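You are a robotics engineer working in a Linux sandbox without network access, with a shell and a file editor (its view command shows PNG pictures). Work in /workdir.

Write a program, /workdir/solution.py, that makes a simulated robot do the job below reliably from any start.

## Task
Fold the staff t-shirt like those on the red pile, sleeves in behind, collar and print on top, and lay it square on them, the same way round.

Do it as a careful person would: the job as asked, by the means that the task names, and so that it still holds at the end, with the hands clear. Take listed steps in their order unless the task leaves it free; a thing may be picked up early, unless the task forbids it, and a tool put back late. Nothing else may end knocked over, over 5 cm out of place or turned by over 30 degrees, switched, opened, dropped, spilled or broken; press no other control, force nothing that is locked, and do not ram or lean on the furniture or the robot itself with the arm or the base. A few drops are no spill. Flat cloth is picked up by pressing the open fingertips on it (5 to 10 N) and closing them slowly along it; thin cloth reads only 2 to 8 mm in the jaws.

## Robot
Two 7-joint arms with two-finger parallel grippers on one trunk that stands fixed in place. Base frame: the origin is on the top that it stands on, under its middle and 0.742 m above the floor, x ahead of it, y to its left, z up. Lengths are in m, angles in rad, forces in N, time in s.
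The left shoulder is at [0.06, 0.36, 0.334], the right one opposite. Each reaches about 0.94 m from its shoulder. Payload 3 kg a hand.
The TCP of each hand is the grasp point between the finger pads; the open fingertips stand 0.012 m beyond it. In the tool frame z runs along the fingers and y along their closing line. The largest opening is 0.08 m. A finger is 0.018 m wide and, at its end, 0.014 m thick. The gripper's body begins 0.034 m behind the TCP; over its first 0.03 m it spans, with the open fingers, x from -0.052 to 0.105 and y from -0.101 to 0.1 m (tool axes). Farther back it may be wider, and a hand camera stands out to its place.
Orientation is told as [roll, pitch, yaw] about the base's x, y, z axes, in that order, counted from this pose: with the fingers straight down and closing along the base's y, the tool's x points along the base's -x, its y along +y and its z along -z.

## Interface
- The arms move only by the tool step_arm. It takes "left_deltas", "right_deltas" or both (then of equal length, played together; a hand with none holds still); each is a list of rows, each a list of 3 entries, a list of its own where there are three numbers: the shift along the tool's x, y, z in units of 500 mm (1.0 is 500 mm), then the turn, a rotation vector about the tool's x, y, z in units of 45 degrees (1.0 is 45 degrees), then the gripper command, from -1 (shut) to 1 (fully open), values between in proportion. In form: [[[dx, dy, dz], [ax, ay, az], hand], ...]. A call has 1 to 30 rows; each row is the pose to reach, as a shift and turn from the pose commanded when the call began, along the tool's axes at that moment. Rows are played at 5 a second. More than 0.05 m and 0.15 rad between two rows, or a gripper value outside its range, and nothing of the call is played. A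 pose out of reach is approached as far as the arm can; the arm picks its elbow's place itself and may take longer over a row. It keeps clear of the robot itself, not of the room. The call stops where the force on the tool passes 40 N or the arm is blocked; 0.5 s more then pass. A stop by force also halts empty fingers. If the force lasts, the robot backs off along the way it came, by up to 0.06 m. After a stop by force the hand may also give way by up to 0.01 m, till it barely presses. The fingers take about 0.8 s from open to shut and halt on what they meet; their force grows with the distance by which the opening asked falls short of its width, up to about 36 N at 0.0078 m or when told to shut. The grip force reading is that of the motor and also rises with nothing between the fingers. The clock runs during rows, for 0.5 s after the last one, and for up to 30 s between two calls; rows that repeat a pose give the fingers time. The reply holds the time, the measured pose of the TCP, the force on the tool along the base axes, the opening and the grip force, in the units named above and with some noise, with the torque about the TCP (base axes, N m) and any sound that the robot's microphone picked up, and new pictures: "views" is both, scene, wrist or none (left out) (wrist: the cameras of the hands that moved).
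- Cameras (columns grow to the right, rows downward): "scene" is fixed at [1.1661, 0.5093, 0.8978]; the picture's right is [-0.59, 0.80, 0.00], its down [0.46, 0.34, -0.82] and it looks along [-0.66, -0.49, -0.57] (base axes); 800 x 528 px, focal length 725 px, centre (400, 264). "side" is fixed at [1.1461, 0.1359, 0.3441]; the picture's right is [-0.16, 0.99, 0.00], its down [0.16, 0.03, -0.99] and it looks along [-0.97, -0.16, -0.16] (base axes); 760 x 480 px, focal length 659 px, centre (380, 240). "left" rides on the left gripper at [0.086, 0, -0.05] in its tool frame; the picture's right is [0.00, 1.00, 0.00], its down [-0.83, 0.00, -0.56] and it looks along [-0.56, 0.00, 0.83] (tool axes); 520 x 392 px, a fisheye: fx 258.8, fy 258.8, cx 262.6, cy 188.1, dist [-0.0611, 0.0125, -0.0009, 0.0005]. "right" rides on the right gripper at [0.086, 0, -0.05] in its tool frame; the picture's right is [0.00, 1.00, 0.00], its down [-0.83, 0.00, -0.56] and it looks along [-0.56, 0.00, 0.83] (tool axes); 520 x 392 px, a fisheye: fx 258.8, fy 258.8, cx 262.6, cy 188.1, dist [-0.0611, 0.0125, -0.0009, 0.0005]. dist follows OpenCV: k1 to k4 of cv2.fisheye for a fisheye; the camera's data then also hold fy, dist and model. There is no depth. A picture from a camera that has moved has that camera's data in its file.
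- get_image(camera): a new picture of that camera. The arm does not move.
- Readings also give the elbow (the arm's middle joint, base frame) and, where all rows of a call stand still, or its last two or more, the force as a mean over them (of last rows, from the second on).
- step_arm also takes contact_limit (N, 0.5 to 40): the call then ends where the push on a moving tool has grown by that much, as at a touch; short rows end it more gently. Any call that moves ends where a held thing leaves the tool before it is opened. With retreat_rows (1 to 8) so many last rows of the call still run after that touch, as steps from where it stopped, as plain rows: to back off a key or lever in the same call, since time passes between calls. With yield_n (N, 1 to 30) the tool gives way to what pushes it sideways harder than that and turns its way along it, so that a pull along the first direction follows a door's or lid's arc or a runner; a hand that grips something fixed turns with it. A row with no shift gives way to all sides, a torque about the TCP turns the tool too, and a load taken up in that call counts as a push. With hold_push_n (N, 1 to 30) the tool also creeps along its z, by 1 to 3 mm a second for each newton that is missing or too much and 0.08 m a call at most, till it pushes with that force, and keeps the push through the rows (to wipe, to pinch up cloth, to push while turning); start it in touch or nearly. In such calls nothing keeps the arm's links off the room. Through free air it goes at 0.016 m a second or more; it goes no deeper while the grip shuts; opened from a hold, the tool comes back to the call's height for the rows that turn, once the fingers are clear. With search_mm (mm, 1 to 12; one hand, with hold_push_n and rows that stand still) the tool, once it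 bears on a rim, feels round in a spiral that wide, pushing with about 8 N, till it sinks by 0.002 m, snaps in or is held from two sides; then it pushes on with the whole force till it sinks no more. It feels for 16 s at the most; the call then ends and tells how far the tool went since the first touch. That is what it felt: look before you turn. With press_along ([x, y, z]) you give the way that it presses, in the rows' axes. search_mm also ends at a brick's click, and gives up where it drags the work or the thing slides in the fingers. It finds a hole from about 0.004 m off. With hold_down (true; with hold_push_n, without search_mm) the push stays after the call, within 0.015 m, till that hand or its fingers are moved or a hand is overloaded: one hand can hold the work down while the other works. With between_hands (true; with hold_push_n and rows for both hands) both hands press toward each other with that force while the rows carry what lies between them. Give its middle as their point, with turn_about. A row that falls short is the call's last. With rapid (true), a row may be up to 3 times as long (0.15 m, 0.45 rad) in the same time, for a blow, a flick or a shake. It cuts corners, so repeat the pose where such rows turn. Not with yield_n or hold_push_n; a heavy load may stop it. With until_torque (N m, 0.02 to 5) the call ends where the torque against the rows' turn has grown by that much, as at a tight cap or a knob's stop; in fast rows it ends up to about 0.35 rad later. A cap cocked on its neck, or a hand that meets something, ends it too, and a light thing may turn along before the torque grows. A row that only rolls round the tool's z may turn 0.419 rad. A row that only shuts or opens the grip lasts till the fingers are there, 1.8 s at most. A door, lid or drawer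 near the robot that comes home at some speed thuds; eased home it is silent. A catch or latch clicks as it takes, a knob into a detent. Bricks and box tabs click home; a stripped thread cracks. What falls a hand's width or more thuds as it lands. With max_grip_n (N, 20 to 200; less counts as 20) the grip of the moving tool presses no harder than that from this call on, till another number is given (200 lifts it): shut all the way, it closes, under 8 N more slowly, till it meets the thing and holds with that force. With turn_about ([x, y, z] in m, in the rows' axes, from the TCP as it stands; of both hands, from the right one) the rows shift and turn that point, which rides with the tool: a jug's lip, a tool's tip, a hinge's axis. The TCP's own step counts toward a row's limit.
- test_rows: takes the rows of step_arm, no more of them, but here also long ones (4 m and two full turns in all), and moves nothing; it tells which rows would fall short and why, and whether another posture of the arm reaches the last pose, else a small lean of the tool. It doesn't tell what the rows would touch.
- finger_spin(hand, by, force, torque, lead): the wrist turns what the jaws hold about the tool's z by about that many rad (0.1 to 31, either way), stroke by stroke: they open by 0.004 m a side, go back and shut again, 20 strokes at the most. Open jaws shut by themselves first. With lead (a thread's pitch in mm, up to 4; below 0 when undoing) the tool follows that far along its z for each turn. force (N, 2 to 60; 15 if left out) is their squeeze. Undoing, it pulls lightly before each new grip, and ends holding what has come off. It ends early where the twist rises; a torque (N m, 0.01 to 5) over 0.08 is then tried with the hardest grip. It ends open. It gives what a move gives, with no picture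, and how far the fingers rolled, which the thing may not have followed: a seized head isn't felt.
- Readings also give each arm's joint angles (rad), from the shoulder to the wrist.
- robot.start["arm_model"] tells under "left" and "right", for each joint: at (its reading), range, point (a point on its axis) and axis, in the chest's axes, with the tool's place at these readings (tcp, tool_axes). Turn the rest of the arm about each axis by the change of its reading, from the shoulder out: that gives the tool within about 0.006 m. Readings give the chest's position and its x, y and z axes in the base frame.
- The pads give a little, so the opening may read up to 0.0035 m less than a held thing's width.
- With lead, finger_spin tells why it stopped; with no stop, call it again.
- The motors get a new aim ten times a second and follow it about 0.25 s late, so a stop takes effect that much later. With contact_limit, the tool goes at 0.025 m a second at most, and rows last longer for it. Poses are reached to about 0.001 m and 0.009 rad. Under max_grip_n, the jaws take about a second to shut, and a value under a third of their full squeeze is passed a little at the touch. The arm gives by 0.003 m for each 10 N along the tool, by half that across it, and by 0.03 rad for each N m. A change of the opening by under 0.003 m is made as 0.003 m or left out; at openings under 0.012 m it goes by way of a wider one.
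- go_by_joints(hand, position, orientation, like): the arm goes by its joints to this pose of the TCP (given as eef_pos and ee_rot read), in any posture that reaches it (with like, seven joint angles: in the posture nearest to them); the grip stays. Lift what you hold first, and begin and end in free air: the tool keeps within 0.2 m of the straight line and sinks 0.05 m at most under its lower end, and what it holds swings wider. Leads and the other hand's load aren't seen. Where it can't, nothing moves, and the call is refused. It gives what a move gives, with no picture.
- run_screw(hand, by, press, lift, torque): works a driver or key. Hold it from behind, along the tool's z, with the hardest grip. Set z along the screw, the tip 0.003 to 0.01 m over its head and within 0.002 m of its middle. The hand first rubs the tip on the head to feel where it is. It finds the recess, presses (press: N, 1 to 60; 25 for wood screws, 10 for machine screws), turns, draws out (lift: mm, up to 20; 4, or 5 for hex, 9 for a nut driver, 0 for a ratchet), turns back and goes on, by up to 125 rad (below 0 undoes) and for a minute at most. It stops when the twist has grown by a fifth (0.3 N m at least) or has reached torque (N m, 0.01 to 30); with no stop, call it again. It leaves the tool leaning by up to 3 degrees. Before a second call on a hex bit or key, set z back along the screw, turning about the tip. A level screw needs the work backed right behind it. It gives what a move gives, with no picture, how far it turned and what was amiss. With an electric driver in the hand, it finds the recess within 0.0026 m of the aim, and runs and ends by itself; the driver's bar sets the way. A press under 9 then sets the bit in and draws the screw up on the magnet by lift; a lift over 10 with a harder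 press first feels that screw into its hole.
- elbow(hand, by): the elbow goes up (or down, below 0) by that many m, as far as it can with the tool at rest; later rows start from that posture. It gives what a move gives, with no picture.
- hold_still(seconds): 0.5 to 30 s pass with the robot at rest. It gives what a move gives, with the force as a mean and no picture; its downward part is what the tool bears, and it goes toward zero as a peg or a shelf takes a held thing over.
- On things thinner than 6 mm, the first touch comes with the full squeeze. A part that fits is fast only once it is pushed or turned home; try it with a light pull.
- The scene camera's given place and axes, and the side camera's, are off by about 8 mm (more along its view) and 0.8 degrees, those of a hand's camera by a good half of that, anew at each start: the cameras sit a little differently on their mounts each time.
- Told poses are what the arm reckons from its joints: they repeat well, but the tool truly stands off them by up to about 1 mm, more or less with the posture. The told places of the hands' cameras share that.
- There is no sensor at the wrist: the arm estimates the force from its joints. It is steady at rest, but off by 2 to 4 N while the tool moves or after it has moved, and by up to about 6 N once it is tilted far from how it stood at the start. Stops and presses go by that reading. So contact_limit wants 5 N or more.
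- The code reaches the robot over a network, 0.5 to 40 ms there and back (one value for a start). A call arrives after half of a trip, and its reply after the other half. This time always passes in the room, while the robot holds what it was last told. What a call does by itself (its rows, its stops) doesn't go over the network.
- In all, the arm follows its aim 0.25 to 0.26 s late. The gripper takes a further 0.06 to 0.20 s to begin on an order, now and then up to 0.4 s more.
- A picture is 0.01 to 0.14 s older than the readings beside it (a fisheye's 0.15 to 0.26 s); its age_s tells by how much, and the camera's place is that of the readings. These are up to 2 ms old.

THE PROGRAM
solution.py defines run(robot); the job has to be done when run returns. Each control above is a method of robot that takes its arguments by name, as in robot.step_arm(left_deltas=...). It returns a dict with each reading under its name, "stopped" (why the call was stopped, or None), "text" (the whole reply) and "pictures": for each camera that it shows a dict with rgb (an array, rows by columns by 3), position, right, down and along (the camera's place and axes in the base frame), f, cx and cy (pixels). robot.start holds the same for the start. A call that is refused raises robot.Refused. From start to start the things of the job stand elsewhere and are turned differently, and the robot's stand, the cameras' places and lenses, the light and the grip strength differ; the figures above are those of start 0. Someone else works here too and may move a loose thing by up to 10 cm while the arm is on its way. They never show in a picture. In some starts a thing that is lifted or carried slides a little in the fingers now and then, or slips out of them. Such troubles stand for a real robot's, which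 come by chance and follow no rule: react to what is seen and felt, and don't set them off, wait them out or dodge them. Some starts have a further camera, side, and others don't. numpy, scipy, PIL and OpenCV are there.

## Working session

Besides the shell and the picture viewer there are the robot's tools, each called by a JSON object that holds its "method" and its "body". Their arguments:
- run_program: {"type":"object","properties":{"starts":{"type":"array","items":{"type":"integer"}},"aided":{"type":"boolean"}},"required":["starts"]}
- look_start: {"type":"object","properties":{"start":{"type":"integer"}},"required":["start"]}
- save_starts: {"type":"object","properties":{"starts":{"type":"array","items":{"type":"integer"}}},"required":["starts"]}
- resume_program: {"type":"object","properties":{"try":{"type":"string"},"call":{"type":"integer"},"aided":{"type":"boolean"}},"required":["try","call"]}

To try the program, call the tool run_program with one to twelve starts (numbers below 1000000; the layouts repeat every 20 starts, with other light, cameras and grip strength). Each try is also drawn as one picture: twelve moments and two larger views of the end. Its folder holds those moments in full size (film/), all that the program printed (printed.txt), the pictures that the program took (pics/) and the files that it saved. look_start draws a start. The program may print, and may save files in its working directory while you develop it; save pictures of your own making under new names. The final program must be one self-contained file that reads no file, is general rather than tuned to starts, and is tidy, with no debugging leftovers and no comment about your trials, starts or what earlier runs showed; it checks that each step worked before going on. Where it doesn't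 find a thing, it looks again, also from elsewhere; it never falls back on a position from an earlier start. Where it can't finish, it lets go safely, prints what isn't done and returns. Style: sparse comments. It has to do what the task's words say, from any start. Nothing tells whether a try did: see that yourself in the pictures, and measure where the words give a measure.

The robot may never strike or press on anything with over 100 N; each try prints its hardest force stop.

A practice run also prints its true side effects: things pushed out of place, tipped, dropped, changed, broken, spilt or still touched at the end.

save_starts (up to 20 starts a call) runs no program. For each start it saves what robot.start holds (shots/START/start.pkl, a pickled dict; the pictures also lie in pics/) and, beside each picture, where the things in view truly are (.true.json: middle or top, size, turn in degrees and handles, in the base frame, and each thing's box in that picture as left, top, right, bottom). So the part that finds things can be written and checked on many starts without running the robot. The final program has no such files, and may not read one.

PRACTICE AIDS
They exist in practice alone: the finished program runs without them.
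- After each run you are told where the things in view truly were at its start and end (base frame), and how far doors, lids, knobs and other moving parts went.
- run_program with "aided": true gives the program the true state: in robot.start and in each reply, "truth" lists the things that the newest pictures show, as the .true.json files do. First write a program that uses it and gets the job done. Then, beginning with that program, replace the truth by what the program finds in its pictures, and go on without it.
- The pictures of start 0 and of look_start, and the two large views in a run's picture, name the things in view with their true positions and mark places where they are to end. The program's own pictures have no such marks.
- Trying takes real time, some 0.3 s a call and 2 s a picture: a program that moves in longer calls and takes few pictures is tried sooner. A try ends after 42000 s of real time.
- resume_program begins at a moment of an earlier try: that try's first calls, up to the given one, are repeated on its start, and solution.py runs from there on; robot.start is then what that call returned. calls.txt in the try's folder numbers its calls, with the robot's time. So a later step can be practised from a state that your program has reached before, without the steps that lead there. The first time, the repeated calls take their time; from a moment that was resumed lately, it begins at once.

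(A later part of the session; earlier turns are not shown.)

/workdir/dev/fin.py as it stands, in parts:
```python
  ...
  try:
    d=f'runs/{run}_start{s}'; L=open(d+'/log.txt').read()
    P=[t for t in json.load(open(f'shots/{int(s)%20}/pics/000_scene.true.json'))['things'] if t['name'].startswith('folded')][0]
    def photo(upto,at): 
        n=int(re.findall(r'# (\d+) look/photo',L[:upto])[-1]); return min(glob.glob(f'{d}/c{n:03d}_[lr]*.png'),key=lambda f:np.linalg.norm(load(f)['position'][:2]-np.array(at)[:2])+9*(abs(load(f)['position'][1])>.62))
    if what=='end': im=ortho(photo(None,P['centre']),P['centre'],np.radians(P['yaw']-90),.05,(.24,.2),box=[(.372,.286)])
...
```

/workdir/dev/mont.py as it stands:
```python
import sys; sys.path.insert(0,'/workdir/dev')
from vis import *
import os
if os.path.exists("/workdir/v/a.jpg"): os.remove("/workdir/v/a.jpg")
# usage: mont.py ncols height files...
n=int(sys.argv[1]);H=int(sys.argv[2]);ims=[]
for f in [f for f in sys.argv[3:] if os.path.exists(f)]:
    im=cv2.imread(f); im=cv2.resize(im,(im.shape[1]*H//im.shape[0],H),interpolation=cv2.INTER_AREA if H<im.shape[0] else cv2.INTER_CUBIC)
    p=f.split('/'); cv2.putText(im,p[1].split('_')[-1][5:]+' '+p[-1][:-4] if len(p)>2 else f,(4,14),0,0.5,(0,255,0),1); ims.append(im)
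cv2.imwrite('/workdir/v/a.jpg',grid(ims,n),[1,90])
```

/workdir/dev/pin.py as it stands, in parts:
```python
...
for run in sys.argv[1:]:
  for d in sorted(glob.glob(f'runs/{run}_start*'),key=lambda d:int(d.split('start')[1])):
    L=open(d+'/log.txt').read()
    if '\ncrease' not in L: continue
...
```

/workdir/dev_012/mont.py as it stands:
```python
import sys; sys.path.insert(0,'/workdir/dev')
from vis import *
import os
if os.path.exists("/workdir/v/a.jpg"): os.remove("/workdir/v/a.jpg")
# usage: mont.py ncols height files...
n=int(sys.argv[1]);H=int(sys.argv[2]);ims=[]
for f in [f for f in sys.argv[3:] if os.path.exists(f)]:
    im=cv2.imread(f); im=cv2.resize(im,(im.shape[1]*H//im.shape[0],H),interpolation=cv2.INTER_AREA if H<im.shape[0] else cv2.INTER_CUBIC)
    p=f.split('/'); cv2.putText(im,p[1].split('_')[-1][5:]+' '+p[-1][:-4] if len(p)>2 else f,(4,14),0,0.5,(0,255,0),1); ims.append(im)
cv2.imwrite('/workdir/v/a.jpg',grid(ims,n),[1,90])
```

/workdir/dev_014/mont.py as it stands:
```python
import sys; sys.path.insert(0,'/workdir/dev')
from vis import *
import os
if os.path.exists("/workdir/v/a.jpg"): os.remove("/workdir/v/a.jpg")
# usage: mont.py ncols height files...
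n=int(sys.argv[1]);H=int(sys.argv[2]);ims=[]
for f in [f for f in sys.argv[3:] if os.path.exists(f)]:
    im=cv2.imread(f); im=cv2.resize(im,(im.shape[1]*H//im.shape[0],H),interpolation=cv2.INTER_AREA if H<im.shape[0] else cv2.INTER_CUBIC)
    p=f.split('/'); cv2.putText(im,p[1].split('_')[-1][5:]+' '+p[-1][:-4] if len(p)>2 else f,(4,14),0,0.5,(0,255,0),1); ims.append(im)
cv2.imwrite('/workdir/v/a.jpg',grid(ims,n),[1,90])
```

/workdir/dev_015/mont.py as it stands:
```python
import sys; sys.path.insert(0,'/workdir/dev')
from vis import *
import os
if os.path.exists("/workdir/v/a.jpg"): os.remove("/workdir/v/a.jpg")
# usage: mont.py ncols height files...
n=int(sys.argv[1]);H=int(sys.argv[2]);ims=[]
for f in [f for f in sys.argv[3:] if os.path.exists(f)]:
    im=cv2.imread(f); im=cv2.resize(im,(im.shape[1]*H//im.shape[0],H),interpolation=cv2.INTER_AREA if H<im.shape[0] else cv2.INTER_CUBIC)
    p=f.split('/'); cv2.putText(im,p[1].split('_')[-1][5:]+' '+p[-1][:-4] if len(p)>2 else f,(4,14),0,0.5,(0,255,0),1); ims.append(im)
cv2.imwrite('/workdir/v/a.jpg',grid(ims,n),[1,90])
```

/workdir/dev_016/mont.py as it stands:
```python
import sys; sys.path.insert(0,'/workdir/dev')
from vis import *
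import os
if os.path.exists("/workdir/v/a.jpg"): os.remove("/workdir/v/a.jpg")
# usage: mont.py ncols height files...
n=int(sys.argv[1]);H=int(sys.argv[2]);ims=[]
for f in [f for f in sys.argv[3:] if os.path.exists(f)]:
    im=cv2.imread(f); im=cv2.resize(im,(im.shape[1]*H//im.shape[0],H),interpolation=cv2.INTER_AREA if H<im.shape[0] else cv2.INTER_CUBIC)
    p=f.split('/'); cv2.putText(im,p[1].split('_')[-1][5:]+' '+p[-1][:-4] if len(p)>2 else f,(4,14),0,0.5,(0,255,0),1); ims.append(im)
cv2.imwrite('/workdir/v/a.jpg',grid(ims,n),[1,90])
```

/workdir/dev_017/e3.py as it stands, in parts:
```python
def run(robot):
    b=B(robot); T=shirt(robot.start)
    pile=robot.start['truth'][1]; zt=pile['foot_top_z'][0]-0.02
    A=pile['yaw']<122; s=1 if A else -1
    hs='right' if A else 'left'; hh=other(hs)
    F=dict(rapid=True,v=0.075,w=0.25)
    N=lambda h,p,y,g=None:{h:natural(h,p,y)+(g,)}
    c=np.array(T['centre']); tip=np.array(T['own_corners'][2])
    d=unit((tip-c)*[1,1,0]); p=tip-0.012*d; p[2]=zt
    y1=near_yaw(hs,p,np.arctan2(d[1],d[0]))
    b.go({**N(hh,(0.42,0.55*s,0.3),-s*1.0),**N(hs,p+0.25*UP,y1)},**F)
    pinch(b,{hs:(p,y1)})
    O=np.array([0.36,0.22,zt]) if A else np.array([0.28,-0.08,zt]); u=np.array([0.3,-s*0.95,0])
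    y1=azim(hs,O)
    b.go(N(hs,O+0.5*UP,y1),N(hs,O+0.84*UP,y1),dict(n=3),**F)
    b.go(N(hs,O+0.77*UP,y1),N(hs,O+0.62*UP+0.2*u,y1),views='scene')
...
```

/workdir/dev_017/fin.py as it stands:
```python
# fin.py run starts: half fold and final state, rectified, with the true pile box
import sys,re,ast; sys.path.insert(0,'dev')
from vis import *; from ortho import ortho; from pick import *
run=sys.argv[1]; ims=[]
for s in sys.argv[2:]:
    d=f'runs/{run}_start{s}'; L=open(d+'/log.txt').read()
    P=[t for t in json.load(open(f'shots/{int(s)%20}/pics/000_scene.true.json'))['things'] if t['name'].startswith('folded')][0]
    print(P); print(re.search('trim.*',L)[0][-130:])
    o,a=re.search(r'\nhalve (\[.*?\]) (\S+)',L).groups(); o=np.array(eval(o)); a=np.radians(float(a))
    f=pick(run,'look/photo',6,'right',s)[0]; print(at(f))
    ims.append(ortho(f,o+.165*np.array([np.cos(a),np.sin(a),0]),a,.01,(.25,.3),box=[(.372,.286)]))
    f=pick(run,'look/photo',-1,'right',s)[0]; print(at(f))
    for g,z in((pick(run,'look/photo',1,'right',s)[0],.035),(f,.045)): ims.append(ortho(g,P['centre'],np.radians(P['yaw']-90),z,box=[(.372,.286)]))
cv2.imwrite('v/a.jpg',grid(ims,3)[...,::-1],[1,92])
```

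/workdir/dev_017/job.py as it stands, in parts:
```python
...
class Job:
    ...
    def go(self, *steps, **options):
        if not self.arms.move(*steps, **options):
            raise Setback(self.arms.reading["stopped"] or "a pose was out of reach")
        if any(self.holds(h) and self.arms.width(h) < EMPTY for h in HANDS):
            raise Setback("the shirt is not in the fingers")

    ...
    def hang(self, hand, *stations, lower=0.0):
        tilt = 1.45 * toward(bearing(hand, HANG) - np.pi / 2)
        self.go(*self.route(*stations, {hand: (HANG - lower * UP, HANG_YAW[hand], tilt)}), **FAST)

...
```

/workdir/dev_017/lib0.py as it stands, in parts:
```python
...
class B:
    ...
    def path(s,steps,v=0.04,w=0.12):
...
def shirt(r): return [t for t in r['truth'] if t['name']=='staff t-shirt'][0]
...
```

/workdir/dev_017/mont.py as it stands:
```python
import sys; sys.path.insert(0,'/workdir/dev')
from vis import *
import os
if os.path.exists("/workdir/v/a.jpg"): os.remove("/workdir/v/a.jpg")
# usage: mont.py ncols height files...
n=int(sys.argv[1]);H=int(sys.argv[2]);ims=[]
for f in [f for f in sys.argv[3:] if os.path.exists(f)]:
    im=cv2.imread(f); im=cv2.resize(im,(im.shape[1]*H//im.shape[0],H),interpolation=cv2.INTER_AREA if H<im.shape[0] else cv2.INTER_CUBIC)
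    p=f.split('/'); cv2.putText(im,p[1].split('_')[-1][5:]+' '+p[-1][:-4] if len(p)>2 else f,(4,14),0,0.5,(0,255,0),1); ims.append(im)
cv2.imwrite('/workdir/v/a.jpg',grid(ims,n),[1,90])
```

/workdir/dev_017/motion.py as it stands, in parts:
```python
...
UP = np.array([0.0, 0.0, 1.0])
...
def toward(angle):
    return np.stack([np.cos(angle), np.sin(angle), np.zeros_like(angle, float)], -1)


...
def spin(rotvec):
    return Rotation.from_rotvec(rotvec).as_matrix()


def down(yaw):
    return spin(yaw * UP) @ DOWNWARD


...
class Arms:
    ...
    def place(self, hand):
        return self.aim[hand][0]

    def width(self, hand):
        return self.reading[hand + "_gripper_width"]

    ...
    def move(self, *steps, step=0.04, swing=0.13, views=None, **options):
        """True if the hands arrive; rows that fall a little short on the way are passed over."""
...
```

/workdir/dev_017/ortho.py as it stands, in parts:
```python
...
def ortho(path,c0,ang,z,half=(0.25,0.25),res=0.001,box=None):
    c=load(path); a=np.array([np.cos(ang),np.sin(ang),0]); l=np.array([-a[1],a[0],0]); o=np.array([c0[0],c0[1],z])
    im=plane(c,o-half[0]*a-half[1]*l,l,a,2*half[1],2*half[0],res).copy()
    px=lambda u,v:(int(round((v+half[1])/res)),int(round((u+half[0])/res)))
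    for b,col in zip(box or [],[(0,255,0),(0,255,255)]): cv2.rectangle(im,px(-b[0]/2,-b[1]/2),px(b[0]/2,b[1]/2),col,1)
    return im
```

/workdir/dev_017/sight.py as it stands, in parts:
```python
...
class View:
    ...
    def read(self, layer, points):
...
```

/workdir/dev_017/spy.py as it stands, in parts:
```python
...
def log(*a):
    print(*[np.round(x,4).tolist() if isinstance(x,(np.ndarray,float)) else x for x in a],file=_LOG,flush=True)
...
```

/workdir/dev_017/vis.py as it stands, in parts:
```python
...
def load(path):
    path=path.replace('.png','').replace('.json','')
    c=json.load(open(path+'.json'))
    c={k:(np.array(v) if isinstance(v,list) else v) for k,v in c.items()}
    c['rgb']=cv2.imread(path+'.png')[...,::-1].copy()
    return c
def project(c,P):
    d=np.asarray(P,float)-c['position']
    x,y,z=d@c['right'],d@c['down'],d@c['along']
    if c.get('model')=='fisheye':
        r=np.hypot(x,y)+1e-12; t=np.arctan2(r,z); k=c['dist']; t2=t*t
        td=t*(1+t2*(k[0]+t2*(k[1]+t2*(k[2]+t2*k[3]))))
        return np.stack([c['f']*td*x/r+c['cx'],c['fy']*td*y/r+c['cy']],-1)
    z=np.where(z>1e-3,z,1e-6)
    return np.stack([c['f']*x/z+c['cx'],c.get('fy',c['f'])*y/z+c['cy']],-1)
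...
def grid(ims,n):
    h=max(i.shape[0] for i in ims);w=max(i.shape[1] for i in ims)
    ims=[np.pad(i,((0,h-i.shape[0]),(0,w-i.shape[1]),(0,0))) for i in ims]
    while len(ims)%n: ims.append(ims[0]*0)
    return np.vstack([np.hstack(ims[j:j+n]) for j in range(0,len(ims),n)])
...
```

View /workdir/v/a.jpg

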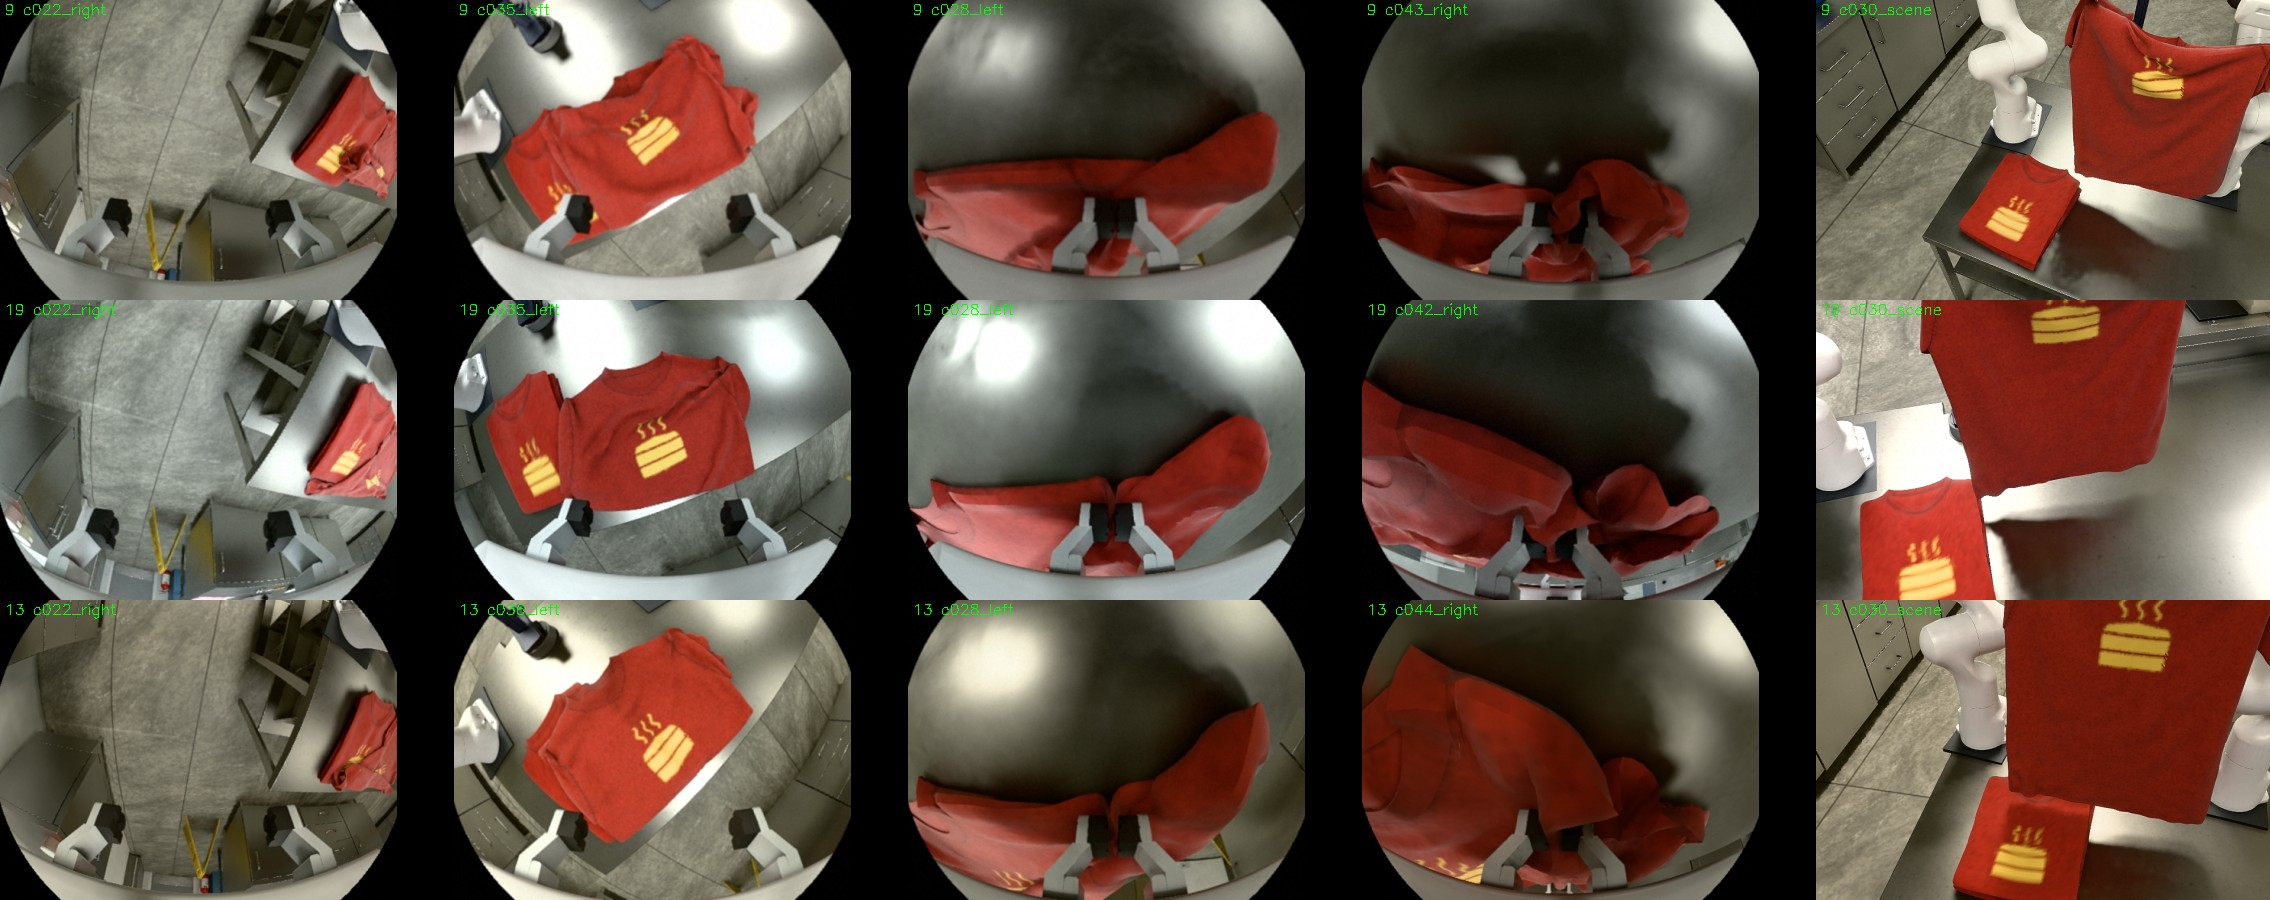

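```bash
cd /workdir && cat > dev/spr.py <<'E'
# spr.py run [starts]: rectified spread with the shoulder pinches -> v/a.jpg
import sys,re,ast,glob; sys.path.insert(0,'dev')
from vis import *; from ortho import ortho; from pick import *
run=sys.argv[1]; ims=[]
for s in sys.argv[2:] or sorted((d.split('start')[1] for d in glob.glob(f'runs/{run}_start*')),key=int):
  try:
    d=f'runs/{run}_start{s}'; L=open(d+'/log.txt').read()
    k=L.index('\nflips'); o,a=re.findall(r'\nneck (\[.*?\]) (\S+)',L[:k])[-1]; o=np.array(eval(o)); a=np.radians(float(a))
    n=int(re.findall(r'# (\d+) look/photo',L[:k])[-1]); f=min(glob.glob(f'{d}/c{n:03d}_[lr]*.png'),key=lambda f:np.linalg.norm(load(f)['position'][:2]-o[:2]))
    A=np.array([np.cos(a),np.sin(a),0]); l=np.array([-A[1],A[0],0]); c=o+.12*A; res=.0013
    im=ortho(f,c,a,o[2]+.004,(.2,.42),res)
    px=lambda p:(int(((np.array(p)-c)@l+.42)/res),int(((np.array(p)-c)@A+.2)/res))
    for h,v in eval(re.findall(r'\npinch (.*)',L[:k])[-1]).items():
        for sg in (1,-1): cv2.circle(im,px(np.array(v[0])+sg*.032*np.array([-np.sin(v[1]+v[2]),np.cos(v[1]+v[2]),0])),6,(0,255,0),1)
    t=at(f)
    for nme,p in zip(('H0','H1','S2','S3','N'),t['own_corners']+[t['neck']]): cv2.circle(im,px(p),2,(0,255,255),-1); cv2.putText(im,nme,px(p),0,.4,(0,255,255),1)
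    cv2.putText(im,s,(5,25),0,.9,(0,255,0),2); ims.append(im)
  except Exception as e: print(s,repr(e))
cv2.imwrite('v/a.jpg',grid(ims,3)[...,::-1],[1,90])
E
python3 dev/spr.py 017
```

```text
(no output)
```

View /workdir/v/a.jpg

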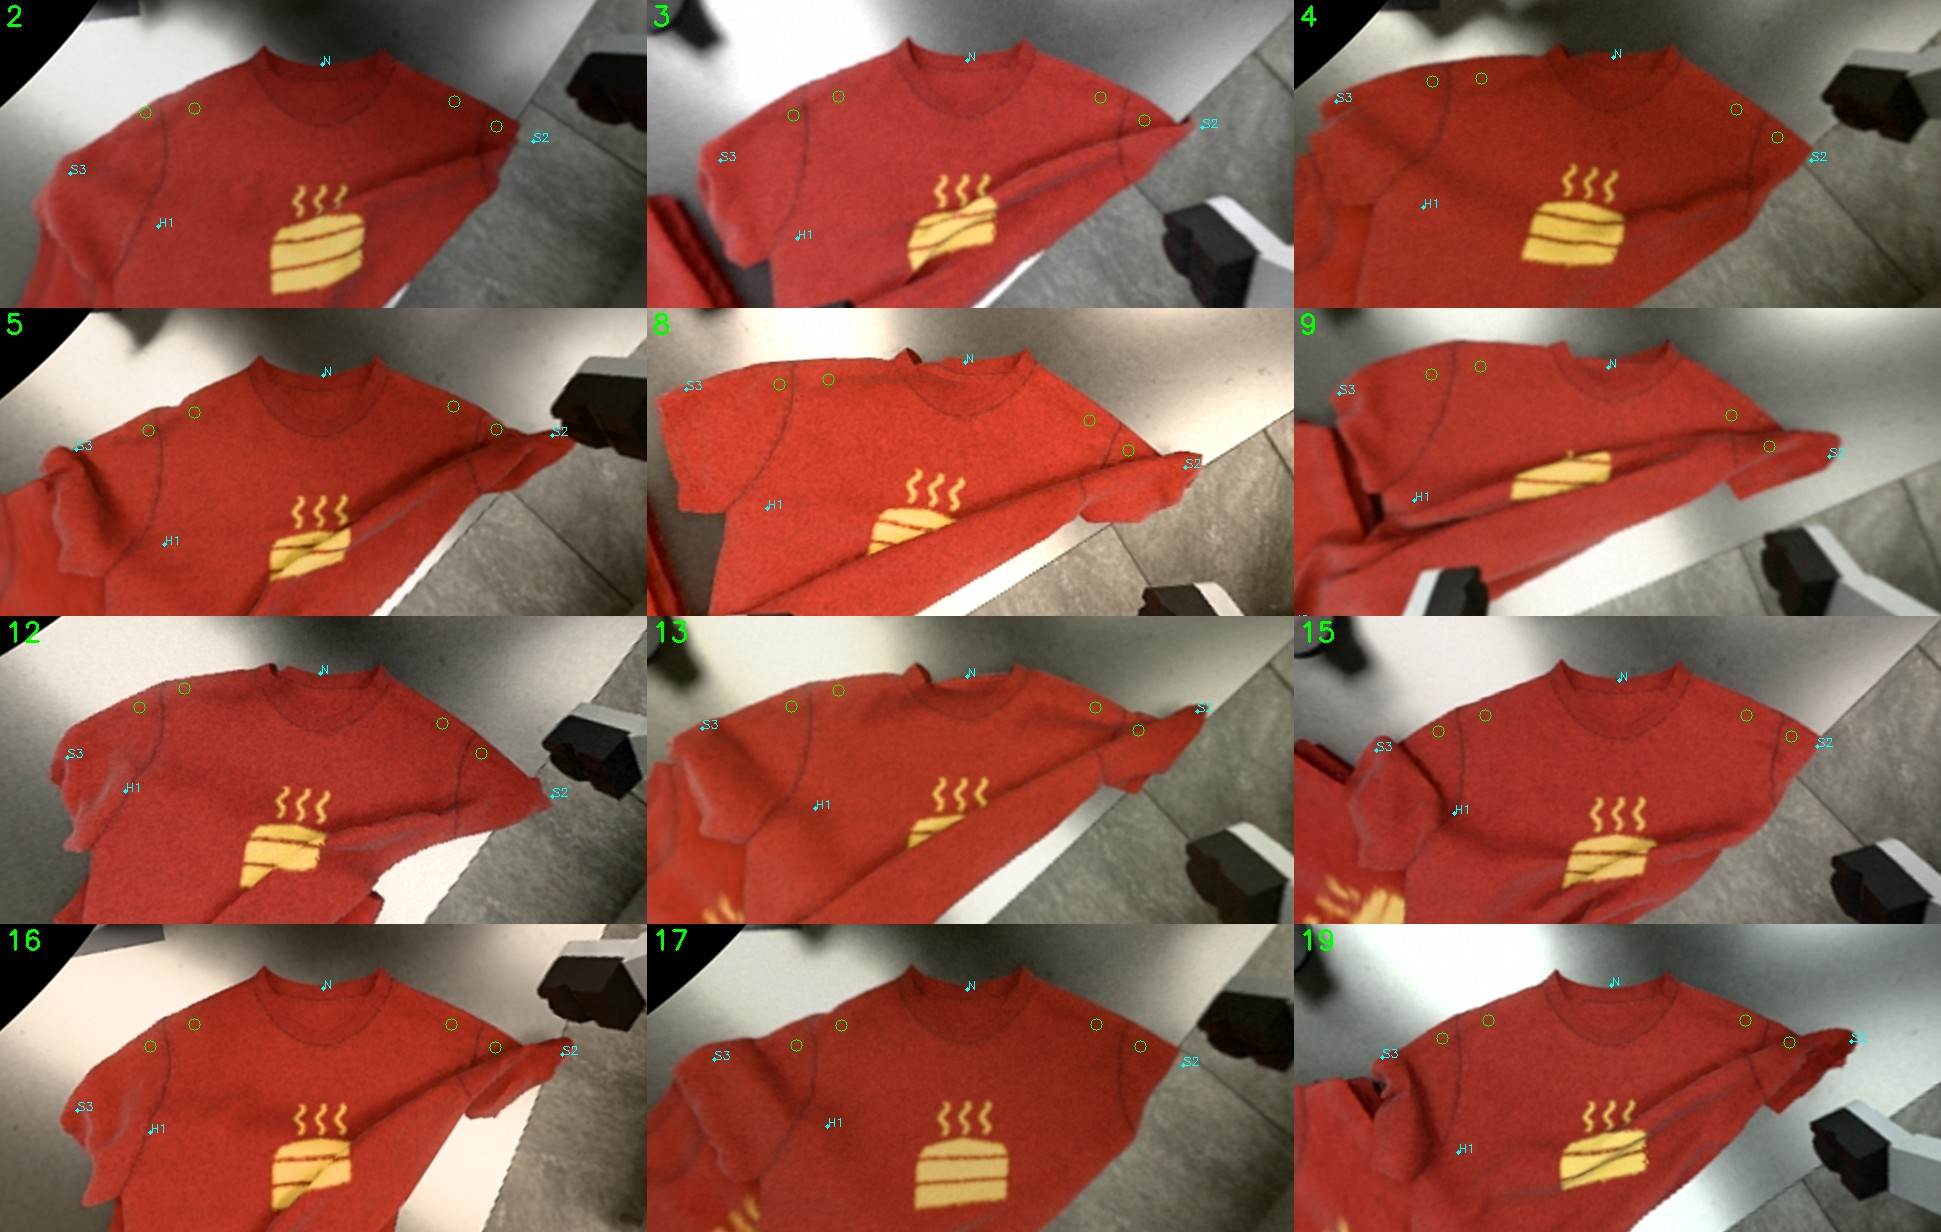

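```bash
cd /workdir && cat > dev/side.py <<'E'
# side.py run [starts]: crops of the last scene/side pictures round the pile -> v/a.jpg
import sys,re,glob; sys.path.insert(0,'dev')
from vis import *
run=sys.argv[1]; ims=[]
for s in sys.argv[2:] or sorted((d.split('start')[1] for d in glob.glob(f'runs/{run}_start*')),key=int):
    P=[t for t in json.load(open(f'shots/{int(s)%20}/pics/000_scene.true.json'))['things'] if t['name'].startswith('folded')][0]
    for cam in ('scene','side'):
        fs=sorted(glob.glob(f'runs/{run}_start{s}/c*_{cam}.png'))
        if not fs: continue
        c=load(fs[-1]); p=np.array([*P['centre'][:2],.04]); u,v=project(c,p); r=c['f']*.27/np.linalg.norm(p-c['position'])
        im=cv2.warpAffine(c['rgb'],np.array([[240/r,0,240-240/r*u],[0,240/r,150-240/r*v]]),(480,300),flags=cv2.INTER_CUBIC)
        cv2.putText(im,s,(5,25),0,.9,(0,255,0),2); ims.append(im)
cv2.imwrite('v/a.jpg',grid(ims,4)[...,::-1],[1,90])
E
python3 dev/side.py 017 3 8 12 13 16 17 4
```

```text
(no output)
```

View /workdir/v/a.jpg

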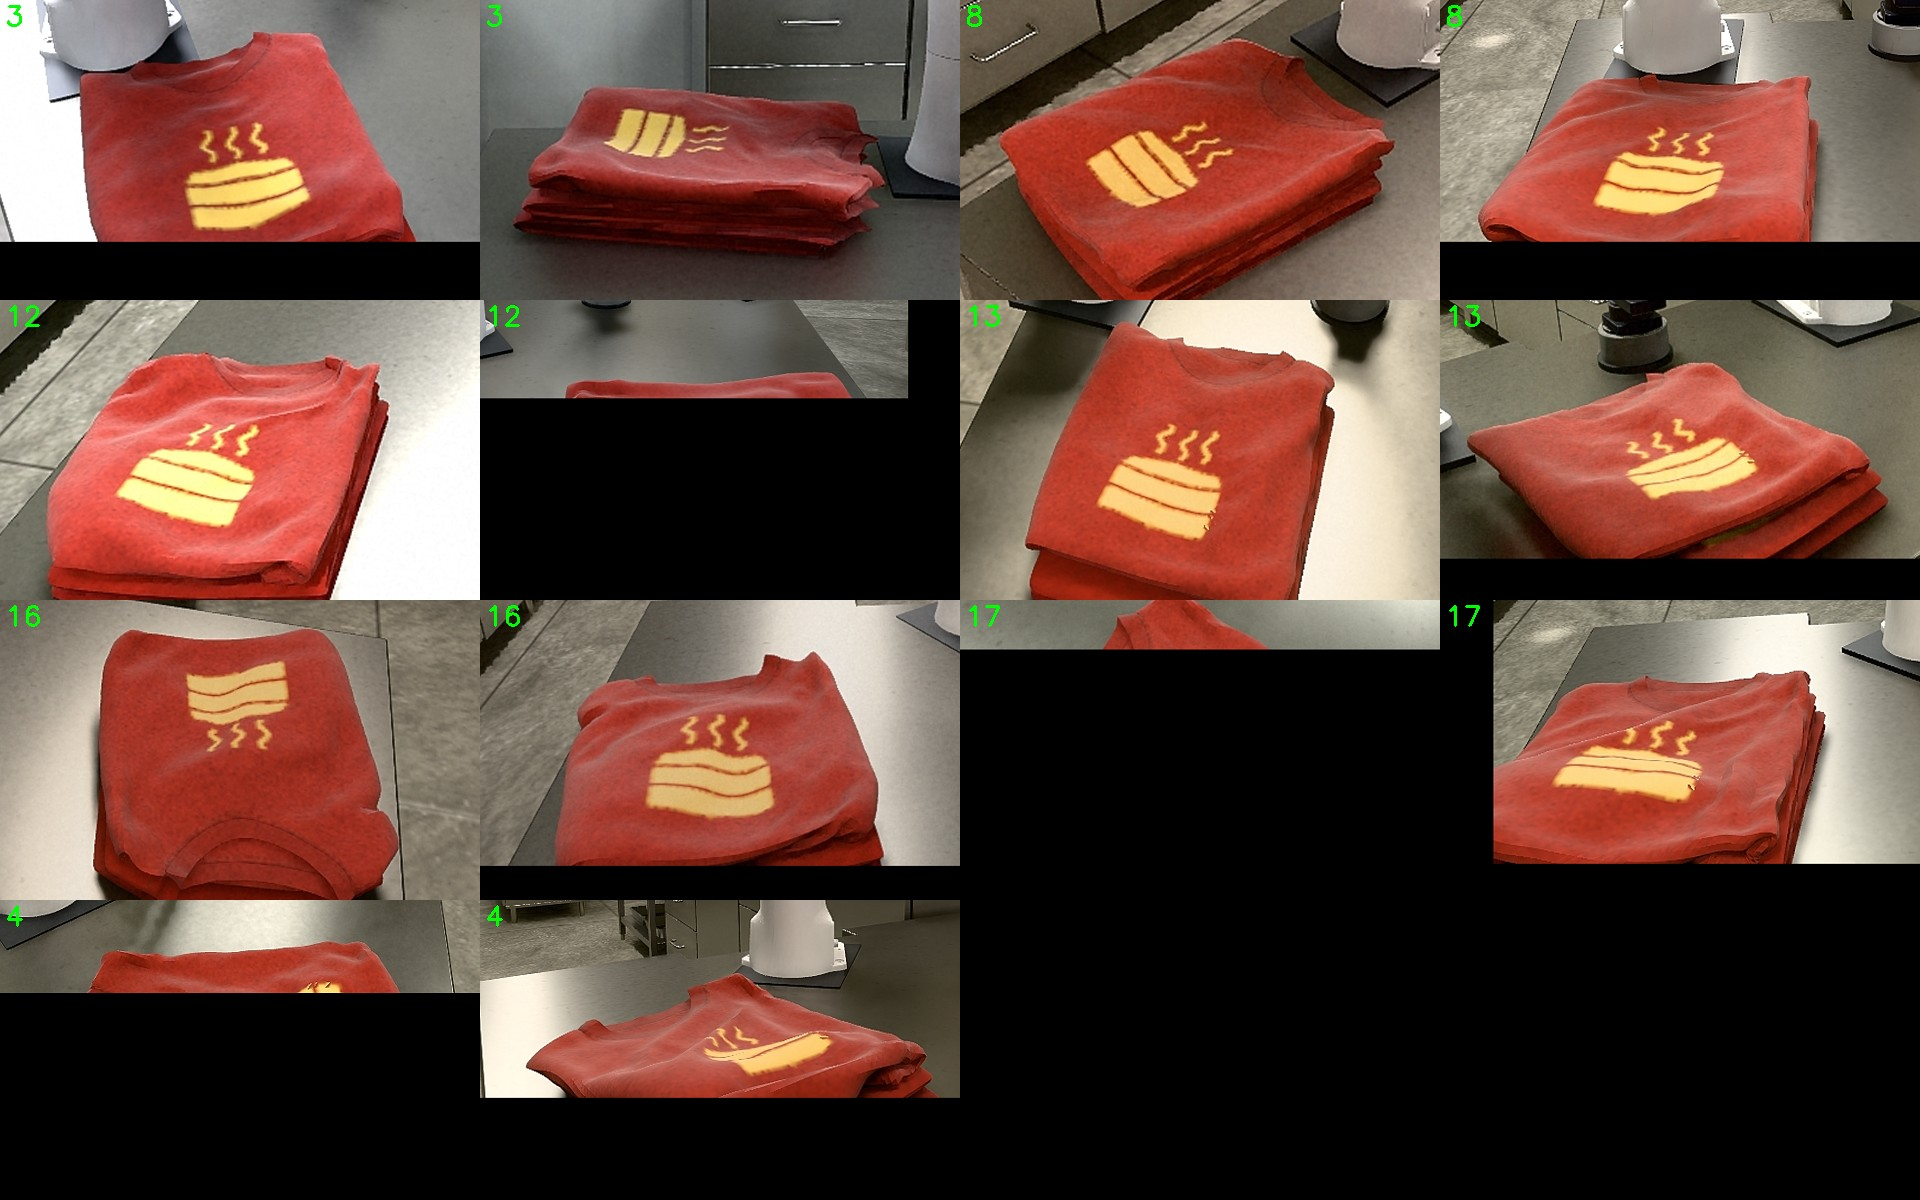

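```bash
cd /workdir
cat runs/017_start17/calls.txt | sed -n '34,46p'; ls runs/017_start17 | grep -v '^c0'
cat > dev/e9.py <<'E'

def run(robot):
    job=Job(robot); A=job.arms
    p,yaw,tilt=CASE; p=np.array(p); job.table=p[2]
    h='right'; turn=down(yaw)@spin([0,tilt,0]); o=V['o']; p=p+V.get('a',0)*toward(yaw)+V.get('l',0)*toward(yaw+np.pi/2)
    job.go({h:(p+.042*UP,turn,o),'rows':4})
    idle=-A.aim[h][1][:,2]@A.reading[h+'_force']; push=float(np.clip(V.get('f',7.5)+idle,6,13)); log('V',V,push)
    A.move({h:(p-.005*UP,)},step=.004,contact_limit=5)
    for w in V.get('stages',[0.0]):
        if V.get('hold'): A.move({'rows':5,h:()},{h:(None,None,w)},hold_push_n=push,views='wrist')
        else:
            A.move({'rows':6,h:()},hold_push_n=push); A.move({h:(None,None,w)},views='wrist')
    A.move({h:(A.place(h)+.13*UP,)},views='both')
    print(A.width(h),robot.shirt['own_corners'][1])
E
cat > dev/x9.sh <<'E'
cd /workdir; (cat dev/motion.py dev/sight.py dev/plan.py dev/job.py; echo "CASE={17:([0.256,-0.106,-0.008],.86,.24),4:([0.263,-0.106,-0.004],.59,.2),15:([0.259,0.124,-0.007],.31,-.08)}[$1]; V=dict($2)"; cat dev/e9.py dev/spy.py) > solution.py
E
sh dev/x9.sh 17 "o=.05"; python3 -m py_compile solution.py
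```

```text
34 110.4 s step_arm
35 111.7 s step_arm
36 116.9 s step_arm
37 119.2 s elbow
38 121.8 s step_arm
39 123.8 s step_arm
40 125.5 s step_arm
41 128.9 s step_arm
42 130.9 s step_arm
43 132.6 s step_arm
44 138.1 s step_arm
45 141.2 s step_arm
46 144.9 s step_arm
calls.txt
film
film.png
log.txt
pics
printed.txt
solution.py
```

{"method": "resume_program", "body": {"try": "017_start17", "call": 38, "aided": true}}

```text
start 17: the program ran to its end; ended at 134 s after 5 calls; force stops 0; side effects: staff shirt is still touched; picture: runs/018_start17/film.png
truly, at the start (base frame, m): staff t-shirt middle [0.3, -0.039, 0.036], its own corners (two of the hem, then the upper outer ends) [[0.377, -0.094, -0.003], [0.279, -0.046, -0.006], [0.443, 0.004, 0.004], [0.313, -0.129, -0.007]], the middle of its top edge [0.238, 0.057, -0.003], 12% lying open; folded staff t-shirt middle [0.515, -0.348, 0.021], turned 131.0 degrees; folded staff t-shirt middle [0.515, -0.34, 0.002], turned 129.0 degrees
truly, at the end (base frame, m): staff t-shirt middle [0.414, -0.124, 0.035], its own corners (two of the hem, then the upper outer ends) [[0.483, -0.375, 0.033], [0.237, -0.156, 0.053], [0.224, -0.06, 0.008], [0.542, -0.238, 0.036]], the middle of its top edge [0.297, -0.223, 0.057], 38% lying open; folded staff t-shirt middle [0.515, -0.348, 0.021], turned 131.0 degrees; folded staff t-shirt middle [0.515, -0.34, 0.002], turned 129.0 degrees
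0.0044 [0.237, -0.156, 0.053]
```

```bash
cd /workdir; grep -v truth runs/018_start17/log.txt | cut -c1-230; grep -o "own_corners.*" runs/018_start17/log.txt; python3 dev/mont.py 3 392 runs/018_start17/c*.png
```

```text
# 1  t 123.1 r[0.256, -0.106, 0.034] w0.0499   
   state ([-0.447, -0.307, -0.328, 2.295, -0.183, 1.216, -0.988], [1.3, 1.3, 1.4]) ([0.709, 0.223, 0.173, 2.779, -0.087, 0.389, 0.106], [-0.6, 0.6, -0.5]) real 0.8
V {'o': 0.05} 7.0294
# 2  t 125.1 r[0.256, -0.106, 0.011] w0.0499  stopped in row 8 (right hand): the force on the tool changed by as much as was asked; the commanded pose now lies on the row's line, as far along as the tool got 
   state ([-0.447, -0.307, -0.328, 2.295, -0.182, 1.216, -0.988], [1.3, 1.2, 1.3]) ([0.73, 0.314, 0.14, 2.756, -0.133, 0.321, 0.138], [-0.5, -0.6, 3.3]) real 16.5
# 3  t 126.8 r[0.256, -0.106, 0.01] w0.0499   
   state ([-0.447, -0.307, -0.328, 2.295, -0.183, 1.216, -0.988], [1.1, 1.2, 1.3]) ([0.73, 0.316, 0.14, 2.756, -0.134, 0.319, 0.138], [-2.2, -0.6, 7.4]) real 20.0
# 4  t 132.3 r[0.256, -0.106, 0.01] w0.0065 ['right']  
   state ([-0.447, -0.307, -0.328, 2.295, -0.183, 1.216, -0.988], [1.2, 1.2, 1.3]) ([0.735, 0.316, 0.134, 2.759, -0.136, 0.311, 0.148], [0.3, 3.4, 6.9]) real 103.8
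# 5  t 133.8 r[0.256, -0.106, 0.139] w0.0044 ['scene', 'right']  
   state ([-0.447, -0.307, -0.328, 2.295, -0.183, 1.216, -0.988], [1.6, 0.7, 1.5]) ([0.688, -0.169, 0.236, 2.812, 0.075, 0.738, 0.0], [1.0, 0.5, 0.8]) real 24.7
own_corners': [[0.488, -0.376, 0.033], [0.169, -0.054, -0.005], [0.232, 0.019, 0.011], [0.55, -0.242, 0.036]], 'lies_open': 0.44, 'neck': [0.326, -0.243, -0.005]}
own_corners': [[0.488, -0.376, 0.033], [0.169, -0.054, -0.005], [0.232, 0.019, 0.011], [0.55, -0.242, 0.036]], 'lies_open': 0.44, 'neck': [0.326, -0.243, -0.005]}
own_corners': [[0.488, -0.376, 0.033], [0.17, -0.055, -0.005], [0.232, 0.019, 0.011], [0.55, -0.242, 0.036]], 'lies_open': 0.44, 'neck': [0.326, -0.243, -0.005]}
own_corners': [[0.488, -0.376, 0.033], [0.17, -0.055, -0.005], [0.232, 0.019, 0.011], [0.55, -0.242, 0.036]], 'lies_open': 0.44, 'neck': [0.326, -0.243, -0.005]}
own_corners': [[0.488, -0.376, 0.033], [0.184, -0.074, -0.005], [0.233, 0.008, 0.009], [0.549, -0.242, 0.036]], 'lies_open': 0.44, 'neck': [0.314, -0.234, -0.005]}
own_corners': [[0.483, -0.375, 0.033], [0.237, -0.156, 0.053], [0.224, -0.06, 0.008], [0.542, -0.238, 0.036]], 'lies_open': 0.38, 'neck': [0.297, -0.223, 0.057]}
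```

View /workdir/v/a.jpg

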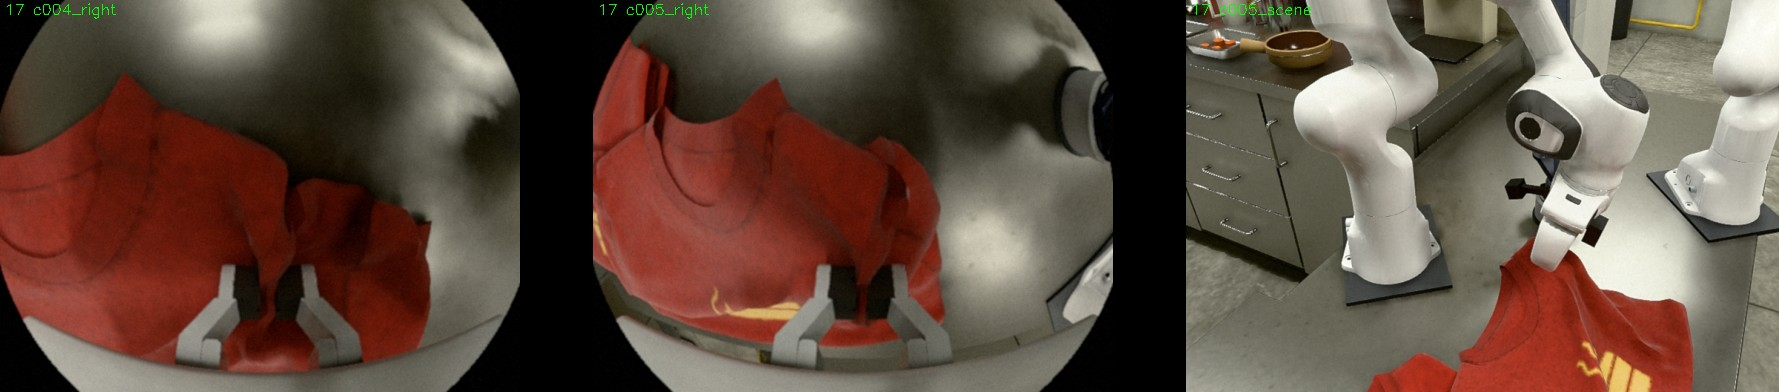

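```bash
cd /workdir && sed -i 's/+idle,6,13/+idle,2,13/' dev/e9.py && sed -i "s/print(A.width(h),/print(W,A.width(h),/; s/^    A.move({h:(A.place(h)+.13/    W=(A.width(h),A.reading[h+'_force'],robot.shirt['own_corners'][1],robot.shirt['neck'])\n&/" dev/e9.py && sh dev/x9.sh 17 "o=.05,f=4"
```

```text
(no output)
```

{"method": "resume_program", "body": {"try": "017_start17", "call": 38, "aided": true}}

```text
start 17: the program ran to its end; ended at 131 s after 5 calls; force stops 0; side effects: staff shirt is still touched; picture: runs/019_start17/film.png
truly, at the start (base frame, m): staff t-shirt middle [0.3, -0.039, 0.036], its own corners (two of the hem, then the upper outer ends) [[0.377, -0.094, -0.003], [0.279, -0.046, -0.006], [0.443, 0.004, 0.004], [0.313, -0.129, -0.007]], the middle of its top edge [0.238, 0.057, -0.003], 12% lying open; folded staff t-shirt middle [0.515, -0.348, 0.021], turned 131.0 degrees; folded staff t-shirt middle [0.515, -0.34, 0.002], turned 129.0 degrees
truly, at the end (base frame, m): staff t-shirt middle [0.416, -0.124, 0.032], its own corners (two of the hem, then the upper outer ends) [[0.487, -0.376, 0.033], [0.237, -0.145, 0.036], [0.217, -0.047, 0.014], [0.547, -0.241, 0.036]], the middle of its top edge [0.296, -0.221, 0.054], 39% lying open; folded staff t-shirt middle [0.515, -0.348, 0.021], turned 131.0 degrees; folded staff t-shirt middle [0.515, -0.34, 0.002], turned 129.0 degrees
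(0.0036, [-1.7, 1.6, 4.1], [0.181, -0.072, -0.004], [0.315, -0.235, -0.006]) 0.0036 [0.237, -0.145, 0.036]
```

```bash
cd /workdir && sh dev/x9.sh 17 "o=.07,f=4"
```

```text
(no output)
```

{"method": "resume_program", "body": {"try": "017_start17", "call": 38, "aided": true}}

```text
start 17: the program ran to its end; ended at 130 s after 5 calls; force stops 0; side effects: staff shirt is still touched; picture: runs/020_start17/film.png
truly, at the start (base frame, m): staff t-shirt middle [0.3, -0.039, 0.036], its own corners (two of the hem, then the upper outer ends) [[0.377, -0.094, -0.003], [0.279, -0.046, -0.006], [0.443, 0.004, 0.004], [0.313, -0.129, -0.007]], the middle of its top edge [0.238, 0.057, -0.003], 12% lying open; folded staff t-shirt middle [0.515, -0.348, 0.021], turned 131.0 degrees; folded staff t-shirt middle [0.515, -0.34, 0.002], turned 129.0 degrees
truly, at the end (base frame, m): staff t-shirt middle [0.409, -0.122, 0.041], its own corners (two of the hem, then the upper outer ends) [[0.477, -0.372, 0.033], [0.263, -0.144, 0.064], [0.227, -0.059, 0.019], [0.537, -0.235, 0.036]], the middle of its top edge [0.287, -0.215, 0.058], 37% lying open; folded staff t-shirt middle [0.515, -0.348, 0.021], turned 131.0 degrees; folded staff t-shirt middle [0.515, -0.34, 0.002], turned 129.0 degrees
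(0.0073, [-0.5, -0.4, 4.0], [0.19, -0.079, -0.005], [0.306, -0.229, -0.005]) 0.007 [0.263, -0.144, 0.064]
```

```bash
cd /workdir && sh dev/x9.sh 17 "o=.06,f=9,hold=1"
```

```text
(no output)
```

{"method": "resume_program", "body": {"try": "017_start17", "call": 38, "aided": true}}

```text
start 17: the program ran to its end; ended at 133 s after 4 calls; force stops 0; side effects: staff shirt is still touched; picture: runs/021_start17/film.png
truly, at the start (base frame, m): staff t-shirt middle [0.3, -0.039, 0.036], its own corners (two of the hem, then the upper outer ends) [[0.377, -0.094, -0.003], [0.279, -0.046, -0.006], [0.443, 0.004, 0.004], [0.313, -0.129, -0.007]], the middle of its top edge [0.238, 0.057, -0.003], 12% lying open; folded staff t-shirt middle [0.515, -0.348, 0.021], turned 131.0 degrees; folded staff t-shirt middle [0.515, -0.34, 0.002], turned 129.0 degrees
truly, at the end (base frame, m): staff t-shirt middle [0.41, -0.121, 0.039], its own corners (two of the hem, then the upper outer ends) [[0.479, -0.372, 0.033], [0.259, -0.152, 0.064], [0.238, -0.058, 0.004], [0.537, -0.235, 0.036]], the middle of its top edge [0.287, -0.215, 0.057], 37% lying open; folded staff t-shirt middle [0.515, -0.348, 0.021], turned 131.0 degrees; folded staff t-shirt middle [0.515, -0.34, 0.002], turned 129.0 degrees
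(0.0073, [0.5, -0.4, 9.2], [0.188, -0.077, -0.005], [0.306, -0.228, -0.005]) 0.007 [0.259, -0.152, 0.064]
```

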